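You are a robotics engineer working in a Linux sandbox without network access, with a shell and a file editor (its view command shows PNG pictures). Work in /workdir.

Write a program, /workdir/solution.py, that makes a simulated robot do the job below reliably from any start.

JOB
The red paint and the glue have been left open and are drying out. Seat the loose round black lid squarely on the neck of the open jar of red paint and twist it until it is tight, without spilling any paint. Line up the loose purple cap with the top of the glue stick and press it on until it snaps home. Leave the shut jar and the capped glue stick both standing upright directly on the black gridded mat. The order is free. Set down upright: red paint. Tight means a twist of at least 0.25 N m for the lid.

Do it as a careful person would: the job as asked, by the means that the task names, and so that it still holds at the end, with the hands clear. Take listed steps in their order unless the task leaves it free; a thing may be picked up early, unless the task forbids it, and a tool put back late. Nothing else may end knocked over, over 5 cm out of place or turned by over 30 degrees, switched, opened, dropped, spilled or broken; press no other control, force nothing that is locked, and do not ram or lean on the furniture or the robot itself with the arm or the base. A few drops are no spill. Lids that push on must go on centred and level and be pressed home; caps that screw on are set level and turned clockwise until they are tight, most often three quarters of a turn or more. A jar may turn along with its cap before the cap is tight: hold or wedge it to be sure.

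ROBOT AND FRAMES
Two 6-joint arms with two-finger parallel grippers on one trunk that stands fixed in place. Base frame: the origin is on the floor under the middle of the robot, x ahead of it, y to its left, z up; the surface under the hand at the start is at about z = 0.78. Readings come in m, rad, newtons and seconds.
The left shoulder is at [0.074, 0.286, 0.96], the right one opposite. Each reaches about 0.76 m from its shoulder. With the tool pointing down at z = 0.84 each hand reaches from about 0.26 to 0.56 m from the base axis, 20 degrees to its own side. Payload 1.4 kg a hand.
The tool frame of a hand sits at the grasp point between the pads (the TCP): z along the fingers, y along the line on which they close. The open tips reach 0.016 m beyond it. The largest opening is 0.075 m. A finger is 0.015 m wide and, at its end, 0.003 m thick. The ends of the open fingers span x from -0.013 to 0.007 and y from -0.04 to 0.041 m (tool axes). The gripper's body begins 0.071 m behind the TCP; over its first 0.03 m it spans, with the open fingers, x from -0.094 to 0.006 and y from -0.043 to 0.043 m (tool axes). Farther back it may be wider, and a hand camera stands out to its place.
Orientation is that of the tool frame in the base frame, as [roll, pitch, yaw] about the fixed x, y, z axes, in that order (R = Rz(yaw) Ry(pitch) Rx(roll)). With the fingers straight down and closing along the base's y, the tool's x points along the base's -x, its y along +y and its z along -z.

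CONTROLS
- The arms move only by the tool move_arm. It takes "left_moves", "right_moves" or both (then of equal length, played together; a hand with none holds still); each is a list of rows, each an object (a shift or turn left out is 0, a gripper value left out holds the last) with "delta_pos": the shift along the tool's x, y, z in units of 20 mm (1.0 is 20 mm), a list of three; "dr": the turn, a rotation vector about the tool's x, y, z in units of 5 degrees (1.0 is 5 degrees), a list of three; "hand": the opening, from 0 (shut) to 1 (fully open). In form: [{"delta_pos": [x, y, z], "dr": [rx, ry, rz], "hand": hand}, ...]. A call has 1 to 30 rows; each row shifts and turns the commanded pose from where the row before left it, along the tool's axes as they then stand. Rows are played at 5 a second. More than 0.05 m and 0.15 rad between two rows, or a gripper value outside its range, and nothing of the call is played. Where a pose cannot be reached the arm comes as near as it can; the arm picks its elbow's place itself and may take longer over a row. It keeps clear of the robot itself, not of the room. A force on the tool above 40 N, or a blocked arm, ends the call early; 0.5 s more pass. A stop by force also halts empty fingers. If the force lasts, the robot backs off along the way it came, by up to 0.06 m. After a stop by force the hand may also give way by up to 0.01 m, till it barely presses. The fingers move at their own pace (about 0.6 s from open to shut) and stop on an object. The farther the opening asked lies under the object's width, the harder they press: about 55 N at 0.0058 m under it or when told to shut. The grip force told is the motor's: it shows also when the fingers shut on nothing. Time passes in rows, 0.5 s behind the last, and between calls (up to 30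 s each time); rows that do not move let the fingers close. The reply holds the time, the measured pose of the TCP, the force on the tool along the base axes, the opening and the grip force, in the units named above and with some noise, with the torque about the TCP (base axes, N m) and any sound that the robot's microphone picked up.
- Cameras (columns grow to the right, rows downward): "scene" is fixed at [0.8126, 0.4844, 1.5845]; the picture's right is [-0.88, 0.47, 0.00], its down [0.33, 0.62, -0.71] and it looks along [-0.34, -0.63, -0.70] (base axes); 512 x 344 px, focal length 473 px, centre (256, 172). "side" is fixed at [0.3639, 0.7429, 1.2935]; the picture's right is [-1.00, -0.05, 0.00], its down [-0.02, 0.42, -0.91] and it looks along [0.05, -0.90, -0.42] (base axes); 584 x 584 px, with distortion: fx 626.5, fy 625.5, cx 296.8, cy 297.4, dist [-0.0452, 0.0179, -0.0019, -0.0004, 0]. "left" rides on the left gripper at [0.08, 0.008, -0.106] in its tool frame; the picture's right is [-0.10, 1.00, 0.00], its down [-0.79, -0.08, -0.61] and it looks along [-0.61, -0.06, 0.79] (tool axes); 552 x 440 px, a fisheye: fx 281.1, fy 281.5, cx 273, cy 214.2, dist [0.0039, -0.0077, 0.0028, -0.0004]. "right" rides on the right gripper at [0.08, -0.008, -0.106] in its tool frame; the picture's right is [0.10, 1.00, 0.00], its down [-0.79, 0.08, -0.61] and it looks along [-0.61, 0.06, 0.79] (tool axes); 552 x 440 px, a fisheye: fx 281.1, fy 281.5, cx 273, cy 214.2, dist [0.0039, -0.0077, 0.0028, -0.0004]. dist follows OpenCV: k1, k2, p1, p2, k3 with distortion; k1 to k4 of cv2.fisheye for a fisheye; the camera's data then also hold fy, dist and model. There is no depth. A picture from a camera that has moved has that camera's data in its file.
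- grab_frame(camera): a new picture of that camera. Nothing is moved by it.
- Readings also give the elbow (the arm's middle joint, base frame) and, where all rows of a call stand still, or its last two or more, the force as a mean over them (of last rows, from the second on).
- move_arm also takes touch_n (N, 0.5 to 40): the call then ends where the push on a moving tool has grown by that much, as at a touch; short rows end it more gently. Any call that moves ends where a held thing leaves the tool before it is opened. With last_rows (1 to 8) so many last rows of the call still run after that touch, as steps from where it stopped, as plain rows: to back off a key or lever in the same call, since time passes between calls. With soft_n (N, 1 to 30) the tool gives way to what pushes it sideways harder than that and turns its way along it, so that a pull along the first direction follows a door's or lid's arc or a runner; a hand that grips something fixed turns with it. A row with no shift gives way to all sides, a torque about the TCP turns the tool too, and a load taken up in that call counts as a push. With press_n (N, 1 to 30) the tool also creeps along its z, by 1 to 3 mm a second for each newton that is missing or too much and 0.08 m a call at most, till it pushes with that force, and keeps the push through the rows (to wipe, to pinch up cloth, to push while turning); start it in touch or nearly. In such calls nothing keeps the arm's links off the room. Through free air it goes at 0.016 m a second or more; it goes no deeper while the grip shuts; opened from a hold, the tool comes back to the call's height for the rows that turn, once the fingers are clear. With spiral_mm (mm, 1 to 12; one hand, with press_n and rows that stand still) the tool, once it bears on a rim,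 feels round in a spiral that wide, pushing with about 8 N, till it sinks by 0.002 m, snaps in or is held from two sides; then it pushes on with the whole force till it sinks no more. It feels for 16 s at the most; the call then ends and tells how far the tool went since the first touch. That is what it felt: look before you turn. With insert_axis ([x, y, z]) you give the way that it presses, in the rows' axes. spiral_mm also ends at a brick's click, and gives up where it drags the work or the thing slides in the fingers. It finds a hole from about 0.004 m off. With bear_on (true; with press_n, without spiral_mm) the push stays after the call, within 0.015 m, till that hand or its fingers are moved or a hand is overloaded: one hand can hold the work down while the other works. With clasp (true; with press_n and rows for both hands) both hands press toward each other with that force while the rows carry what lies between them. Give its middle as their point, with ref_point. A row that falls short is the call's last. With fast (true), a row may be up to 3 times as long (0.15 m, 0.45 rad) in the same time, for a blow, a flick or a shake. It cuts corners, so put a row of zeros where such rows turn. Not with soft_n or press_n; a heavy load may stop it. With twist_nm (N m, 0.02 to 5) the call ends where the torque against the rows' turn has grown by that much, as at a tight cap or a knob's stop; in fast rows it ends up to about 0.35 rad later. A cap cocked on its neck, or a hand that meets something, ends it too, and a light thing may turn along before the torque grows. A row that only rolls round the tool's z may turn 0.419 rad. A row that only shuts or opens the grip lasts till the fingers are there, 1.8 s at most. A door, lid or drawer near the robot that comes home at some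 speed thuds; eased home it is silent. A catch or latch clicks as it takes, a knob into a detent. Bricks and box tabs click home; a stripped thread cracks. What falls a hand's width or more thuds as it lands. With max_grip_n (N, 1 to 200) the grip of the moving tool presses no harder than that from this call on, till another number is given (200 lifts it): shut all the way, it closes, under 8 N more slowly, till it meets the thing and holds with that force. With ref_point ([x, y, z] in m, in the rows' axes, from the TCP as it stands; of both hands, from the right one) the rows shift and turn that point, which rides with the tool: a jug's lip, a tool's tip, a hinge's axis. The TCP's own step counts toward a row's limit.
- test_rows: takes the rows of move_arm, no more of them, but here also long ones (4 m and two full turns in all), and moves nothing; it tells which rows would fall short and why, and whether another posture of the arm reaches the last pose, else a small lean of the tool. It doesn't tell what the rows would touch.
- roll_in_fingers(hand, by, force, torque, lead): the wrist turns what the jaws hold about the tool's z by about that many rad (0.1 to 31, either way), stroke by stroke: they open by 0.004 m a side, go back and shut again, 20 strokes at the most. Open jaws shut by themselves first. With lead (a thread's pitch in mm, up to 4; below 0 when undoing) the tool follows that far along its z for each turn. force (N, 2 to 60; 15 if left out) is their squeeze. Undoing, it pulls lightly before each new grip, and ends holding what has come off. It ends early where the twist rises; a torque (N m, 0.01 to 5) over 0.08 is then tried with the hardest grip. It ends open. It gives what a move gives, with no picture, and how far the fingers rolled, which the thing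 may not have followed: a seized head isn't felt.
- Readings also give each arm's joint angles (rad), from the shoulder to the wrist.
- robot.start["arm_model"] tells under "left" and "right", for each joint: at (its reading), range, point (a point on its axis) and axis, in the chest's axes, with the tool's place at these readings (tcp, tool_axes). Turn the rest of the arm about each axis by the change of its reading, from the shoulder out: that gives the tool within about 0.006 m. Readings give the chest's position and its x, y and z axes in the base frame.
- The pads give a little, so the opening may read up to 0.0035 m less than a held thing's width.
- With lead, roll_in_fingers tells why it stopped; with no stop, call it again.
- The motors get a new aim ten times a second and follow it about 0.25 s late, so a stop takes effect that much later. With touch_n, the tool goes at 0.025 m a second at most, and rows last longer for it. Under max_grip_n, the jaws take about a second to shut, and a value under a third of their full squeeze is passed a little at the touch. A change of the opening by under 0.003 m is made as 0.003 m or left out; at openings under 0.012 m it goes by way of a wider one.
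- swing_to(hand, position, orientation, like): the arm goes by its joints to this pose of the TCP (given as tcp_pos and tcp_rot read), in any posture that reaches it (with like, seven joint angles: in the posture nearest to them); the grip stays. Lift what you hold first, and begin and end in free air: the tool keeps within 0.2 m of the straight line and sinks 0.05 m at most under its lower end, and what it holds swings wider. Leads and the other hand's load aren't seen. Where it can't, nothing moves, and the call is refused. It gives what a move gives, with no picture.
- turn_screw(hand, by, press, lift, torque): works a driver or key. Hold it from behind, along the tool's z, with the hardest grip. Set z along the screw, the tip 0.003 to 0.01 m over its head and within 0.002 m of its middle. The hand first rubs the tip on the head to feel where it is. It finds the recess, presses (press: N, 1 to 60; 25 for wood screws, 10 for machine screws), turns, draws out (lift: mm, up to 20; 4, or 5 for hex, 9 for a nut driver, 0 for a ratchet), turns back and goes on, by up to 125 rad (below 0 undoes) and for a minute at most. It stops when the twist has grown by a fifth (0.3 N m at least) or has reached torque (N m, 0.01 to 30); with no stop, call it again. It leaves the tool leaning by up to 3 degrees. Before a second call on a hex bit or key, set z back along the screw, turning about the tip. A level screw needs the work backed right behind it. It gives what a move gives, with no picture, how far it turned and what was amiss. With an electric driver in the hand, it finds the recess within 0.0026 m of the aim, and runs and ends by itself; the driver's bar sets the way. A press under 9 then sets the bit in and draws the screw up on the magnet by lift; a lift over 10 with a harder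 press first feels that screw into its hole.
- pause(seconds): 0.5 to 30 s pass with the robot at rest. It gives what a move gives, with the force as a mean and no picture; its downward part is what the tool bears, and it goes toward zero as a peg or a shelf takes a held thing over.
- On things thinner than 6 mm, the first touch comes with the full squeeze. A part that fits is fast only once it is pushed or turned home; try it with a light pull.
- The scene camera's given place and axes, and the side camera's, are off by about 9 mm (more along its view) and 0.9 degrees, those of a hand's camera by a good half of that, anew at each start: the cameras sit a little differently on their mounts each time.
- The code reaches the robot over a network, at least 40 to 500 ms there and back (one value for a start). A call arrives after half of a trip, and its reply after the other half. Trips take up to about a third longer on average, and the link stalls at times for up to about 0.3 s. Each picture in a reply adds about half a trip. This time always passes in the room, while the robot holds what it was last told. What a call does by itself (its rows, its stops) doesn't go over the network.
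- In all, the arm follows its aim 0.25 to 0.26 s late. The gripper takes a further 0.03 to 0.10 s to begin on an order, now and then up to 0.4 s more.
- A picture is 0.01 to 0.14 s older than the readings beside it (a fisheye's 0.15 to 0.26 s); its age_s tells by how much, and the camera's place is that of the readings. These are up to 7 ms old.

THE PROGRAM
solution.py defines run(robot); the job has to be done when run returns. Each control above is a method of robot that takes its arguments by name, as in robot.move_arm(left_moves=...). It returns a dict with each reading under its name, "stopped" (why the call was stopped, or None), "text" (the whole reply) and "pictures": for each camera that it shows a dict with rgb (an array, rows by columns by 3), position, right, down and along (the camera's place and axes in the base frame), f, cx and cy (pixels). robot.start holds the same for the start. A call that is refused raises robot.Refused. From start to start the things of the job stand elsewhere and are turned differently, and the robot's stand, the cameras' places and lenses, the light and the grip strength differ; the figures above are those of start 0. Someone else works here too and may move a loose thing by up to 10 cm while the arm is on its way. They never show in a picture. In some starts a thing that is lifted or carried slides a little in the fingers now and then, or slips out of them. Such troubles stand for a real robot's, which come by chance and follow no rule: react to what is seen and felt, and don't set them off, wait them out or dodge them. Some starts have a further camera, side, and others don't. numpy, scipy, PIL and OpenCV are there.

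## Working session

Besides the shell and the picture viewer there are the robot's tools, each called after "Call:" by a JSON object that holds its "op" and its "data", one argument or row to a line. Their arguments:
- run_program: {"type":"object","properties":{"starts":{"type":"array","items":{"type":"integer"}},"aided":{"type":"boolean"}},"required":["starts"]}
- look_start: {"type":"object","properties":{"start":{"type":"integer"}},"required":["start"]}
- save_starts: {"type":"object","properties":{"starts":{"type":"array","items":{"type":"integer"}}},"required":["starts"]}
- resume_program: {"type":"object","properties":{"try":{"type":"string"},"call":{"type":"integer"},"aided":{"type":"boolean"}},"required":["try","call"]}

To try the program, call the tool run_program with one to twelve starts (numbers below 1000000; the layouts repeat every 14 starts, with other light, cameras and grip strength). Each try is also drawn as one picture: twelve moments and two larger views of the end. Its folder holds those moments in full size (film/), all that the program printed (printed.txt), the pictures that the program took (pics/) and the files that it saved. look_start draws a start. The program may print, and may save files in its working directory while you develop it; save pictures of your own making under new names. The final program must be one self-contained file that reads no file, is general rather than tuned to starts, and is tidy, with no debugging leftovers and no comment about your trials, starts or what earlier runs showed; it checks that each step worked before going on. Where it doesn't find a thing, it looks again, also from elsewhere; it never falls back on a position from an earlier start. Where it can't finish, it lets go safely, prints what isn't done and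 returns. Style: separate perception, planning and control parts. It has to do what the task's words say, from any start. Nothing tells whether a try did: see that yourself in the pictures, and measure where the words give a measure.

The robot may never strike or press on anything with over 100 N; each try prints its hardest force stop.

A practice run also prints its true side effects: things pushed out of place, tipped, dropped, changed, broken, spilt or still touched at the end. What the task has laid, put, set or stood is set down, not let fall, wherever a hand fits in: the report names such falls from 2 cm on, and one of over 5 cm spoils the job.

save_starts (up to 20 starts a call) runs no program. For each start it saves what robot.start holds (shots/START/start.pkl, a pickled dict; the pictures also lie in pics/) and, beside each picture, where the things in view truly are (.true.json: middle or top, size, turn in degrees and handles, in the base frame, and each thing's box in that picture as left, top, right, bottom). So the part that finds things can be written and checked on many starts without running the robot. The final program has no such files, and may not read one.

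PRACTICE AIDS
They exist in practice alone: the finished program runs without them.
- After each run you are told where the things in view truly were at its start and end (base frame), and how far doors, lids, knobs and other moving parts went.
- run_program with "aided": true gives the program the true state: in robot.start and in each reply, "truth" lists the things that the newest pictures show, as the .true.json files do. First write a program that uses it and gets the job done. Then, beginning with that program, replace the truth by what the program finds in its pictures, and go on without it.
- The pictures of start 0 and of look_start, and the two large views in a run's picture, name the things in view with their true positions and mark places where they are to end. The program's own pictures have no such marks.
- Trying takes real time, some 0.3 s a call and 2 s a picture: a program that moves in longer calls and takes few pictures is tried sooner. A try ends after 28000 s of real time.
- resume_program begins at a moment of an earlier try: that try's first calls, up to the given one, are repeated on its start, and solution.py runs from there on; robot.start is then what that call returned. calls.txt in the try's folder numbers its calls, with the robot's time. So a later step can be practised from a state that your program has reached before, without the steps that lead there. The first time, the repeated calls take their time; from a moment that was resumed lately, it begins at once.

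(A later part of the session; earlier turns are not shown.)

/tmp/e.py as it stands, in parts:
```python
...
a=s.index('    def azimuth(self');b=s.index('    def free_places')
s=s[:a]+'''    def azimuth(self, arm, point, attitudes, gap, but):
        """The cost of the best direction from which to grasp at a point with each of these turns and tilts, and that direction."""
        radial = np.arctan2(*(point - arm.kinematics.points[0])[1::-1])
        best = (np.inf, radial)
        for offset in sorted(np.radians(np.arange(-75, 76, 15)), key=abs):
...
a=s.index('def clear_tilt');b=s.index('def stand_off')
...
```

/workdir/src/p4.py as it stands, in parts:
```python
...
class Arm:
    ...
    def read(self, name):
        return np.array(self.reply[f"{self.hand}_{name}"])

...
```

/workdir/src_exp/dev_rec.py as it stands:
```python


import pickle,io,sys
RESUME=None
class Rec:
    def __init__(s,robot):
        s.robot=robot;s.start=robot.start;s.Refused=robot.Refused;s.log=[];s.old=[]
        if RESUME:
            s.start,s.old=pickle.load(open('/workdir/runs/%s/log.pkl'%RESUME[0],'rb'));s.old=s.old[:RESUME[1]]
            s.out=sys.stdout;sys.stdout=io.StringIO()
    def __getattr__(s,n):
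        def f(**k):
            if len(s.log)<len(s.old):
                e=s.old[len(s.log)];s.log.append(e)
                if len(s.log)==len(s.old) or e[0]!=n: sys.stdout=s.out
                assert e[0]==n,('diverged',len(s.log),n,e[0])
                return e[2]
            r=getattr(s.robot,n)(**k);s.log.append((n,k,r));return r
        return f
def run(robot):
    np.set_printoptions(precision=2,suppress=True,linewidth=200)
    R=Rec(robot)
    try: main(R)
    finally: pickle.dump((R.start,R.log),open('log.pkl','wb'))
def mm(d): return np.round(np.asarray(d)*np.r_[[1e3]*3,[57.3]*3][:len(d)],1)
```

```bash
cd /workdir && ls runs/030_start50 runs/030_start50/film; cat runs/030_start50/printed.txt | tail -30; cat src/dev_rec.py
```

```text
runs/030_start50:
calls.txt
dev.txt
film
film.png
log.pkl
pics
printed.txt
solution.py

runs/030_start50/film:
00_0s.png
01_34s.png
02_54s.png
03_80s.png
04_106s.png
05_145s.png
06_173s.png
07_218s.png
08_273s.png
09_337s.png
10_401s.png
11_480s.png
INJECT shift put_on_mat glue stick [30.2 -28.7 0.0]
Setback: the glue stick is not where it was.
INJECT shift seat_lid lid [-69.5 -0.2 0.0]
Setback: the lid is not where it was.
INJECT shift run_down paint jar [78.1 51.6 0.0]
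Setback: the paint jar is not where it was.
Setback: the left arm stopped: stopped in row 7 (left hand): the held thing left the tool; the commanded pose 
Done: jar and glue stick are shut and stand on the mat.


import pickle,io,sys,time,traceback
RESUME=None
MAXCALLS=600
DROP=[]
SHIFT=3
class Rec:
    def __init__(s,robot):
        s.robot=robot;s.start=robot.start;s.Refused=robot.Refused;s.log=[];s.old=[]
        if RESUME:
            s.start,s.old=pickle.load(open('/workdir/runs/%s/log.pkl'%RESUME[0],'rb'));s.old=s.old[:RESUME[1]]
    def __getattr__(s,n):
        def f(**k):
            if len(s.log)<len(s.old):
                e=s.old[len(s.log)];s.log.append(e)
                assert e[0]==n,('diverged',len(s.log),n,e[0])
                return e[2]
            if _D.get('row') and n=='move_arm':
                i,h=_D.pop('row');list(k.values())[0][i]['hand']=h
            if len(s.log)>MAXCALLS: raise RuntimeError('call cap')
            r=getattr(s.robot,n)(**k);s.log.append((n,k,r))
            x=[l for l in r['text'].split('\n') if l and not l.startswith(('t:','left','right','chest','stops so far'))]
            if n!='grab_frame' and (x or r.get('stopped')): print('   !!',len(s.log),n,r.get('stopped'),x)
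            return r
        return f
def mm(d): return ' '.join('%.1f'%v for v in np.asarray(d)*np.r_[[1e3]*3,[57.3]*3][:len(d)]).join('[]')
_R=[None];_C=[];_G=[None]
_TN={'paint jar':'brick red paint jar','glue stick':'glue stick','lid':'lid','cap':'glue stick cap'}
_H={'paint jar':.029,'glue stick':.0398,'lid':.0064,'cap':.0128}
def _short(v):
    if isinstance(v,Thing): return v.name
    if isinstance(v,Arm): return v.hand
    if isinstance(v,Picture): return ''
    if isinstance(v,float): return '%.3f'%v
    if isinstance(v,np.ndarray): return str(np.round(v[:3,3] if v.ndim==2 else v,3))
    if isinstance(v,list): return '<%d>'%len(v)
    if isinstance(v,tuple): return '('+' '.join(_short(x) for x in v[:6])+')'
    return str(v)
def _wrap(cls,name,after=False):
    f=getattr(cls,name)
    def g(s,*a,**k):
        if not after: print('>',len(_R[0].log),name,*map(_short,a))
        t=time.process_time();r=f(s,*a,**k)
        if after: print('  =',len(_R[0].log),name,_short(r),'%.1fs'%(time.process_time()-t))
        return r
    setattr(cls,name,g)
for _n in 'calibrate find reach take release move lay_down cap_glue seat_lid run_down tighten set_down bring clear_hands put_back make_space inspect tip_over lift'.split():
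    if hasattr(Job,_n): _wrap(Job,_n)
_wrap(Planner,'transfer',True);_wrap(Job,'twist',True);_wrap(Scene,'top_shows',True);_wrap(Job,'push_cap',True)
_fp,_ag=fit_pose,agreement
def confirm(picture,shape,guess,others,*a,_c=confirm):
    global fit_pose,agreement
    v=[]
    def fit_pose(*a,**k): r=_fp(*a,**k);v.extend(r[1:3]);return r
    def agreement(*a,**k): r=_ag(*a,**k);v.extend(r);return r
    T=_c(picture,shape,guess,others,*a);fit_pose,agreement=_fp,_ag
    _C.append((shape,T is not None,v[-4:],guess,T));return T
def pose_from_grid(picture,mat,doubt,_f=pose_from_grid):
    r=_f(picture,mat,doubt);d=None if r is None else difference(r[0],picture.T)
    _G[0]='nolock' if r is None else 'lock %.1f/%.1f'%(1e3*np.linalg.norm(d[:3]),57.3*np.linalg.norm(d[3:]));return r
_S=['']
def slid_to(*a,_f=slid_to):
    global fit_pose
    v=[]
    def fit_pose(*a,**k): r=_fp(*a,**k);v.append(r);return r
    T=_f(*a);fit_pose=_fp;_S[0]='%d>%d/%d%s'%(v[0][1],v[1][1],v[2][1],'' if T is None else ' SLIP %s'%mm(difference(T,a[2])));return T
def _look(s,arm,_f=Job.look):
    del _C[:];t0=time.process_time();shown=_f(s,arm);R=_R[0]
    th={t['name']:t for t in R.log[-1][2].get('truth',[])};m=[t for t in R.start.get('truth',[]) if t['name']=='glass craft mat'];o=[]
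    for t in s.scene.things:
        c=[c for c in _C if c[0] is t.shape and c[2][3]>.1]
        if not c and not t.lost and not t.held: continue
        x=t.name.split()[-1]+('*' if t.held else '')+('?' if t.lost else '')+('INV' if t.inverted else '')
        for k in c[:1]+sorted([k for k in c[1:] if k[1]],key=lambda k:-k[4].support)[:2]: x+=' %s%s%d/%.0f/%.0f/%.0f'%('+' if k[1] else '-','L' if abs(k[3][2,2])<.3 else '',k[2][0],k[2][1]*100,k[2][2]*100,k[2][3]*100)
        if t.held: x+=' '+_S[0]
        if (t in shown or t.held) and m and _TN[t.name] in th:
            tr=th[_TN[t.name]];e=apply(inv(s.scene.mat),t.point(_H[t.name]))-(np.array(tr['centre'])-np.r_[m[0].get('centre',m[0].get('top'))[:2],MAT_Z])
            x+=' e%s'%mm(e)+(' t%.0f/%s'%(np.degrees(np.arccos(t.pose[2,2])),tr.get('tilt')) if t.pose[2,2]<.9995 or tr.get('tilt') else '')
        o.append(x)
    print('  look',len(R.log),arm.hand[0],_G[0],'|',' | '.join(o))
    return shown
Job.look=_look
def _bear(s,force,*a,_f=Arm.bear):
    _f(s,force,*a);print('  bear',len(_R[0].log),force,'z %.1f'%((s.load_pose[2,3]-TABLE_Z)*1e3),s.read('ft_force'),'gap %.1f'%(s.gap*1e3))
Arm.bear=_bear
def _settle(s,T,tol,_f=Arm.settle):
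    n=len(_R[0].log);b=mm(difference(T,s.tool)[:3]);r=_f(s,T,tol);print('  settle',len(_R[0].log)-n,b,'->',mm(difference(T,s.tool)));return r
Arm.settle=_settle
def _lo(s,arm,base,edge,offset,az,_f=Job.lower_onto):
    _f(s,arm,base,edge,offset,az);A=level_axes(arm.aside)
    print('  lower',len(_R[0].log),arm.load.name,'tilt %.0f edge %.1f aim'%(np.degrees(arm.tilt),edge.height*1e3),mm(A@offset),'got',mm(A@(arm.load_pose[:3,3]-base.point(edge.height))))
Job.lower_onto=_lo
def _fm(s,_f=Arm.find_mount):
    b=s.calibration.mount;_f(s);print('  mount',s.hand,s.mount_known,mm(difference(s.calibration.mount,b)))
Arm.find_mount=_fm
_D={}
def _bring(s,arm,*a,_f=Job.bring):
    if arm.load.name in _D['todo']: _D['todo'].remove(arm.load.name);_D['armed']=True
    _f(s,arm,*a)
Job.bring=_bring
def _play(s,commands,opening=None,_f=Arm.play):
    if not _D.pop('armed',False): return _f(s,commands,opening)
    k=int(_D['rng'].integers(2,max(3,min(len(commands)-2,26))));_D['row']=(k,min(1,(s.gap+.01)/.075));print('INJECT',s.load.name,k,len(commands))
    _f(s,commands[:k+4]);_f(s,[s.command]*4,0.0)
Arm.play=_play
def _shifter(name,pick):
    f=getattr(Job,name)
    def g(s,*a):
        rng=_D['rng']
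        if name in _D['shift'] and not any(x.load for x in s.arms):
            _D['shift'].remove(name);c=pick(s.scene,*a);t=c[int(rng.integers(len(c)))]
            for _ in range(200):
                an=rng.uniform(0,6.28);d=rng.uniform(.03,.1)*np.array([np.cos(an),np.sin(an),0]);p=t.point(0)+d
                if .31<p[0]<.49 and s.scene.ground.inset(p)<-.035 and all(sh.distance(T,p)>t.shape.radius+.015 for sh,T in s.scene.known([t])):
                    t.pose=pose(t.pose[:3,:3],p);print('INJECT shift',name,t.name,mm(d));break
        return f(s,*a)
    setattr(Job,name,g)
for _n,_p in dict(cap_glue=lambda s:[s.cap,s.stick],seat_lid=lambda s:[s.lid,s.jar],run_down=lambda s:[s.jar],tighten=lambda s:[s.jar],put_on_mat=lambda s,t:[t]).items(): _shifter(_n,_p)
def run(robot,_f=run):
    _D.update(todo=list(DROP),rng=np.random.default_rng(int(robot.start['pictures']['scene']['rgb'][::7,::7].sum())))
    _D['shift']=list(_D['rng'].permutation('cap_glue seat_lid run_down tighten put_on_mat'.split())[:SHIFT]) if SHIFT else []
    np.set_printoptions(precision=2,suppress=True,linewidth=200)
    fake=type(robot).__name__=='Fake';real=sys.stdout
    if not fake: sys.stdout=open('dev.txt','w')
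    R=_R[0]=Rec(robot)
    try: _f(R)
    except Exception: print(traceback.format_exc()[-1500:]);print('CRASH',traceback.format_exc()[-300:],file=real)
    finally:
        print('END',len(R.log))
        if not fake:
            pickle.dump((R.start,R.log),open('log.pkl','wb'));sys.stdout.close();sys.stdout=real
            for l in open('dev.txt'):
                if l.startswith(('Setback','Not','Done','INJECT')): print(l.strip()[:110])
```

View /workdir/runs/030_start50/film.png

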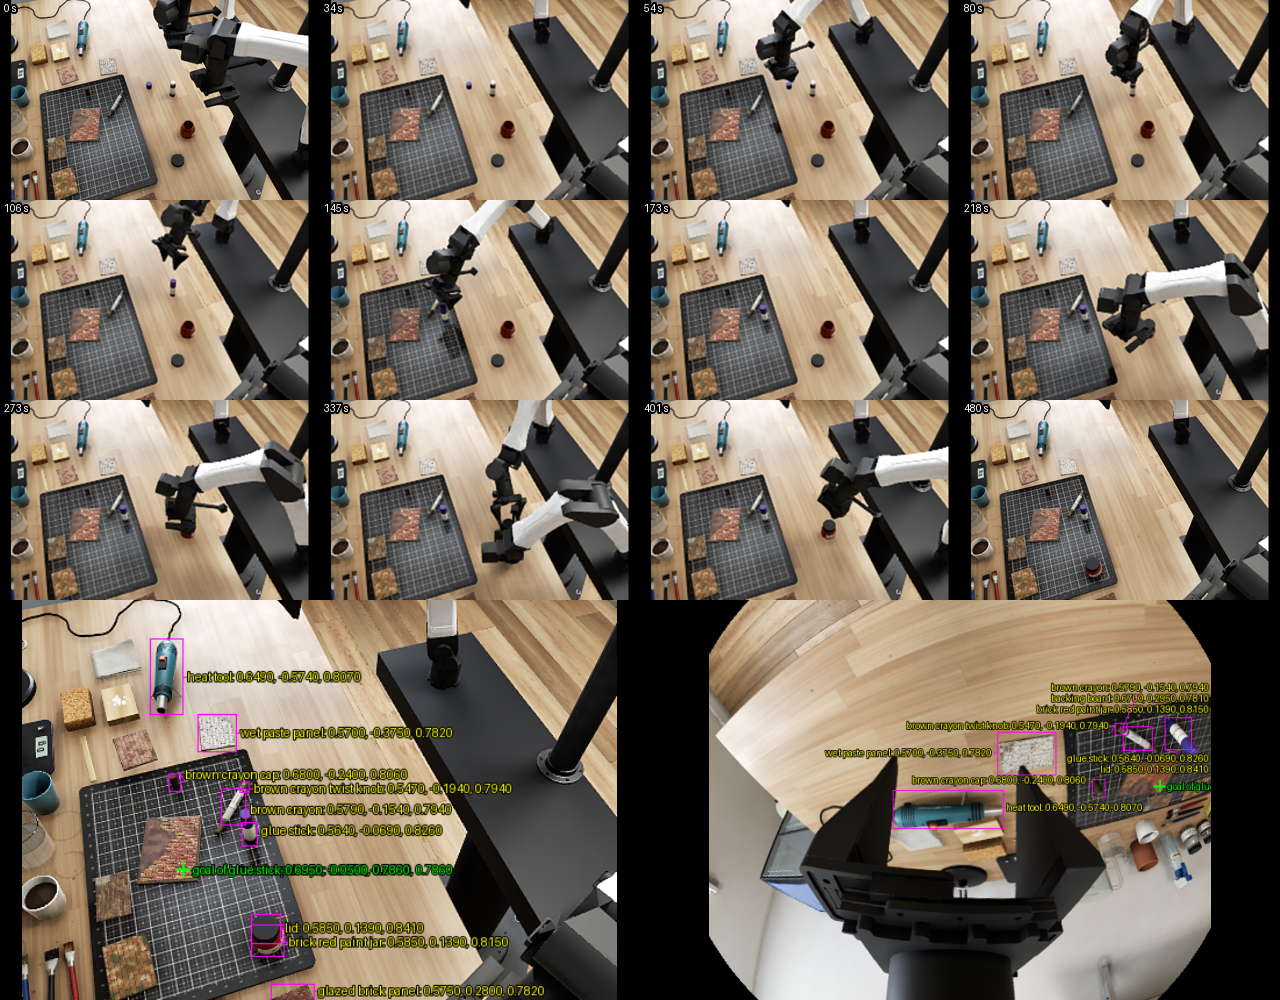

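```bash
cd /workdir && grep -n "Setback\|^>" runs/030_start50/dev.txt | cut -c1-200 | tail -50; tail -15 runs/030_start50/dev.txt | cut -c1-250
```

```text
57:> 76 release right
60:> 79 seat_lid
61:> 79 find paint jar lid
63:> 82 reach left lid 0.011 -1.281 0.349 0.067
65:Setback: the lid is not where it was.
66:> 84 clear_hands
67:> 90 seat_lid
68:> 90 find paint jar lid
70:> 90 reach left lid 0.011 -0.412 0.140 0.067
74:> 95 take left lid
75:> 97 lift left
77:> 99 bring left [0.35 0.05 0.85] -0.713
84:> 106 release left
87:> 109 run_down
88:> 109 find paint jar
90:> 109 reach left paint jar 0.058 0.423 0.140 0.067
92:Setback: the paint jar is not where it was.
93:> 111 clear_hands
94:> 117 run_down
95:> 117 find paint jar
98:> 119 reach left paint jar 0.058 -0.317 0.140 0.067
102:> 125 take left paint jar
105:> 130 release left
108:> 133 take left paint jar
111:> 138 release left
114:> 144 take left paint jar
117:> 149 release left
120:> 152 take left paint jar
123:> 157 release left
125:> 160 tighten
126:> 160 find paint jar
127:> 160 reach left paint jar 0.023 1.222 -0.698 0.075
131:> 167 reach right paint jar 0.058 1.466 1.065 0.060
137:> 198 find paint jar
138:> 198 move paint jar <8>
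140:> 198 reach left paint jar 0.058 -0.723 0.454 0.067
144:> 207 take left paint jar
145:> 209 lift left
147:Setback: the left arm stopped: stopped in row 7 (left hand): the held thing left the tool; the commanded pose is now the measured one.
148:> 210 clear_hands
149:> 216 inspect
151:> 220 find paint jar
152:> 220 move paint jar <8>
154:> 220 reach left paint jar 0.058 -0.196 0.454 0.067
158:> 227 take left paint jar
159:> 229 lift left
162:> 231 bring left [0.58 0.13 0.8 ] -0.316 False
163:> 233 set_down left [0.58 0.13 0.79] -0.316 False
165:> 236 release left
167:> 239 inspect
  settle 3 [1.0 1.8 -3.8] -> [0.8 -0.2 -0.7 -0.4 0.0 0.0]
> 227 take left paint jar
> 229 lift left
  look 231 l lock 0.5/0.1 | jar* 141>141/145 e[-0.4 0.9 0.0] t1/1
  = 231 transfer (left None None [0.58 0.13 0.79] -0.316) 0.0s
> 231 bring left [0.58 0.13 0.8 ] -0.316 False
> 233 set_down left [0.58 0.13 0.79] -0.316 False
  look 234 l lock 0.7/0.1 | jar* 133>138/135 e[-0.6 -0.0 -0.4] t1/1 | stick +74/70/83/100 e[0.7 0.3 -0.2]
> 236 release left
  look 239 l lock 0.7/0.1 | jar +126/66/86/100 e[-0.7 -0.0 0.0] | stick +74/73/82/100 e[0.7 0.3 -0.2]
> 239 inspect
  look 241 l lock 0.9/0.1 | jar +91/59/84/100 e[-0.7 -0.0 0.0] | stick +59/68/81/100 e[0.7 0.3 -0.2]
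  look 245 r lock 0.5/0.1 | jar +69/71/79/99 e[-0.7 -0.0 0.0] | stick +95/89/97/100 e[0.7 0.3 -0.2]
Done: jar and glue stick are shut and stand on the mat.
END 247
```

```bash
cd /workdir && cp -r src src_before_tidy && cat dev/ed.py dev/same.py && for f in p1 p1b p2 p3 p4 p5; do awk -v f=$f 'length>120{print f":"NR":"length": "$0}' src/$f.py; done
```

```text
def sub(f,a,b,n=1):
    f='/workdir/src/'+f;s=open(f).read(); assert s.count(a)>=1,(f,a); assert n==0 or s.count(a)==1,('many',f,a); open(f,'w').write(s.replace(a,b))
"""same.py sol run... : replay and compare the log lines and the commands"""
import sys;sys.path.insert(0,'/workdir/dev')
from rp import *
from multiprocessing import Pool
def work(run):
    S=load(sys.argv[1]);r=Fake('/workdir/runs/'+run);out=io.StringIO();worst=[0,0]
    g=Fake.__getattr__
    def ga(s,n):
        f=g(s,n)
        def h(**k):
            res=f(**k);old=s.log[-1][1]
            for key in k:
                if key.endswith('_moves'):
                    a,b=k[key],old.get(key,[])
                    d=9 if len(a)!=len(b) else max(np.abs(np.r_[x['delta_pos'],x['dr']]-np.r_[y['delta_pos'],y['dr']]).max() for x,y in zip(a,b))
                    if d>1e-3 and not worst[0]: worst[:]=len(s.log),d
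            return res
        return h
    Fake.__getattr__=ga
    try:
        with contextlib.redirect_stdout(out): S.run(r)
    except Done: pass
    Fake.__getattr__=g
    return run,len(r.log),len(r.all),'first different command',worst,out.getvalue().strip().split('\n')[-2:][0][:70]
if __name__=='__main__':
    for x in Pool(2).imap(work,sys.argv[2:]): print(*x)
p1:348:126:     strength = np.linalg.norm(rgb[:, 5:-3] - rgb[:, 3:-5], axis=-1) + np.linalg.norm(rgb[:, 6:-2] - rgb[:, 2:-6], axis=-1) / 2
p1:406:122:     """For the weaker way of the grid, how much brighter its solid lines show than the dashed ones midway between them."""
p1:411:125:     return min((solid[way].sum() + 10) / ((before + after)[way].sum() / 2 + 30) for way in (GRID_ACROSS[:, :2].T > 0) & seen)
p1:455:122:         scores.append(np.interp(eye[axis] + (teeth - eye[axis] - shifts[:, None]) * scale, places[axis], profile).sum(-1))
p1:477:122:     return (np.clip((picture.rgb[..., 0] - picture.rgb[..., 2]) / 40, 0, 1) + np.clip((picture.gray - 70) / 80, 0, 1)) / 2
p1:488:121:         wood = wood + (sample(woodness(picture), uv) - 0.5) * sample(picture.clear, uv) * (0.4 if picture.fisheye else 1)
p1:540:121: CAP_HOME, LID_START, LID_HOME = 0.062, 0.052, 0.049     # heights of their lower rims over the stick's and the jar's foot
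p1:548:123: LID = Shape("lid", 11, [(0, 0, BLACK), (22.67, 0, BLACK), (22.67, 11.56, BLACK), (21.87, 12.36, BLACK), (0, 12.36, BLACK)])
p1:566:121:     """Refine a thing's pose T on its edges, within the spread for its shift ahead, aside and up, its roll and its pitch.
p1b:9:122:     Where the thing is expected, less evidence will do than for a new find. Unless it rests level, it may lean any way."""
p1b:23:121:     """Whether the picture shows that the upper end of a lid or cap is its open one, which is far darker than its rim."""
p1b:75:125:         """Bare table shows as wood, bare mat as one dark tone between its lines; the job's things don't count as clutter."""
p1b:83:128:             rgb = sample(cv2.morphologyEx(cv2.GaussianBlur(picture.rgb, (0, 0), 0.6), cv2.MORPH_OPEN, np.ones((5, 5))), uv)[mat]
p1b:124:128:         if self.lost or distance < max(0.25, self.seen_from) or np.linalg.norm(apply(T - self.pose, middle)) > 0.025 * distance:
p1b:177:122:         return foot if T[2, 2] > 0.5 else raised(foot, shape.radius) @ pose(rot(np.pi / 2 * unit(cross(UP, T[:3, 2]))), 0)
p1b:193:137:             fits += [confirm(picture, thing.shape, guess, others, False, level) for guess, level in self.guesses(picture, thing, others)]
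p1b:212:136:             lying = [pose(rot(UP * a) @ rot([0, np.pi / 2, 0]), place + UP * shape.radius) @ pose(np.eye(3), -UP * PURPLE_MIDDLE[shape])
p1b:213:121:                      for place in search(picture, CAP, self.places, others) for a in np.radians(np.arange(0, 360, 22.5))]
p3:32:126:     """For a held thing that is upright at that tilt: the grip point and tilt to put it down, and the lean it is left with."""
p3:50:121:     """A round thing's pose in the tool frame once the closing pads have centred it and set it parallel to themselves."""
p3:56:121:     """Joint readings with the hand as upright as it gets at this point, turned by so much from straight out; or None."""
p3:96:127:     return np.c_[apply(T, np.vstack([ring + UP * z for z in np.linspace(0.003, shape.height - 0.003, 3)])), np.full(30, 0.003)]
p3:122:124:         return min(((shape.distance(T, balls[:, :3]) - balls[:, 3]).min() for shape, T in self.scene.known(but)), default=1)
p3:131:122:         clutter = np.hypot(ground.room(balls), np.maximum(balls[:, 2] - TABLE_Z - ground.CLUTTER_HEIGHT, 0)) - balls[:, 3]
p3:151:131:         """The cost of the best direction from which to grasp at a point with each of these turns and tilts, and that direction."""
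p3:162:125:         """Ways to take a thing: the cost, the arm, its azimuth and tilt, and the tilt at which the thing is then upright."""
p3:216:126:         """The cost of the best way for one hand to hold the jar at this place while the other turns its lid, and that way."""
p3:221:122:                 turns = [grasp_pose(foot + UP * jar.grip_height, azimuth + a, TURN_TILT) for a in (TURN_TO, 0, TURN_FROM)]
p3:229:121:         """How crowded the worst point of this joint path is, the other arm included; TOUCH and more if it is blocked."""
p3:241:129:         """The cost of the best way for an empty hand, drawn up as far as the things in between need, and its joint waypoints."""
p3:244:121:             lifted = [q + part * (RAISED - q) * [0, 1, 1, 1, 1, 1] for q, part in ((arm.q, first), (goal, last)) if part]
p3:246:133:             path = np.concatenate([np.linspace(a, b, 2 + int(np.abs(b - a).max() / 0.04))[1:] for a, b in zip(corners, corners[1:])])
p3:264:127:                 middle = [nudged(ends[0], difference(ends[1], ends[0]) / 2 + np.r_[aside * detour, 0, 0, 0])] if detour else []
p3:285:127:         self.still_open *= 1 - 0.85 * np.exp(-(np.linalg.norm(self.offsets - self.axes @ offset, axis=-1) / (1.3 * play)) ** 2)
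p3:288:122:         """A top that rests lower than its edge allows was misjudged along the line of sight, so as much too far ahead."""
p4:191:124:         """The tool pose that stands the held thing on this point, or lays it there, as nearly as the hand's bulk allows."""
p4:196:124:         return pose(R, foot + UP * shape.radius * abs(np.sin(pitch)) - overhang * shape.grip_height - R @ self.grasp[:3, 3])
p5:18:126:         cost, way = (TOUCH, None) if arm.kinematics.margin(goal) < 0 else self.planner.route(arm, goal, max(opening, arm.gap))
p5:35:122:         """Take a picture, and learn from it where the loose things are and how the held one sits. Returns those shown."""
p5:64:123:             for ahead, aside, height, turn in ((0.05, 0.13, 0.125, 0), (0.02, 0.03, 0.115, 0.4), (-0.04, 0.15, 0.12, -0.3),
p5:190:126:         near = [t for t in self.scene.things if t not in wanted and not t.lost and any(distance(t, w) < 0.12 for w in wanted)]
p5:369:122:             path = [arm.calibration.joints(turned(start, centre, -a)) for a in np.linspace(0, 2 * RUN_DOWN_SWEEP, 17)[1:]]
p5:434:121:         return not (thing.lost or thing.strayed) and self.scene.ground.inset(thing.point(0)) > thing.shape.radius + 0.026
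p5:500:121:     """Find the mat, and how each camera sits on its hand, with the hands high over the table. Returns the mat's pose."""
p5:522:122:     print("Not done: " + "; ".join(undone) + "." if undone else "Done: jar and glue stick are shut and stand on the mat.")
```

```bash
cd /workdir && cat src/p1.py src/p1b.py src/p2.py src/p3.py src/p4.py src/p5.py > /tmp/clean.py && cat > dev/unused.py <<'E'
import ast,sys,collections
src=open(sys.argv[1]).read();t=ast.parse(src)
loads=collections.Counter();attrs=collections.Counter()
for n in ast.walk(t):
    if isinstance(n,ast.Name) and isinstance(n.ctx,ast.Load): loads[n.id]+=1
    if isinstance(n,ast.Attribute) and isinstance(n.ctx,ast.Load): attrs[n.attr]+=1
for n in t.body:
    names=[]
    if isinstance(n,(ast.FunctionDef,ast.ClassDef)): names=[n.name]
    if isinstance(n,ast.Assign): names=[x.id for tg in n.targets for x in ast.walk(tg) if isinstance(x,ast.Name)]
    if isinstance(n,(ast.Import,ast.ImportFrom)): names=[a.asname or a.name for a in n.names]
    for x in names:
        if not loads[x]: print('unused global',x)
    if isinstance(n,ast.ClassDef):
        for m in n.body:
            if isinstance(m,ast.FunctionDef) and not attrs[m.name] and not m.name.startswith('__'): print('unused method',n.name,m.name)
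            if isinstance(m,ast.Assign):
                for x in [x.id for tg in m.targets for x in ast.walk(tg) if isinstance(x,ast.Name)]:
                    if not attrs[x]: print('unused class attr',n.name,x)
for n in ast.walk(t):
    if isinstance(n,ast.Attribute) and isinstance(n.ctx,ast.Store) and not attrs[n.attr]: print('attr never read',n.attr,n.lineno)
    if isinstance(n,ast.FunctionDef):
        st={x.id for x in ast.walk(n) if isinstance(x,ast.Name) and isinstance(x.ctx,ast.Store)}|{a.arg for a in n.args.args}
        ld={x.id for x in ast.walk(n) if isinstance(x,ast.Name) and isinstance(x.ctx,ast.Load)}
        for x in st-ld-{'_','self'}: print('unused local',n.name,x)
        if not ast.get_docstring(n) and n.end_lineno-n.lineno>8: print('no doc',n.name,n.end_lineno-n.lineno)
E
python3 dev/unused.py /tmp/clean.py
```

```text
unused global cKDTree
no doc __init__ 14
no doc pixels 14
no doc __init__ 9
attr never read picture 1392
attr never read picture 1332
```

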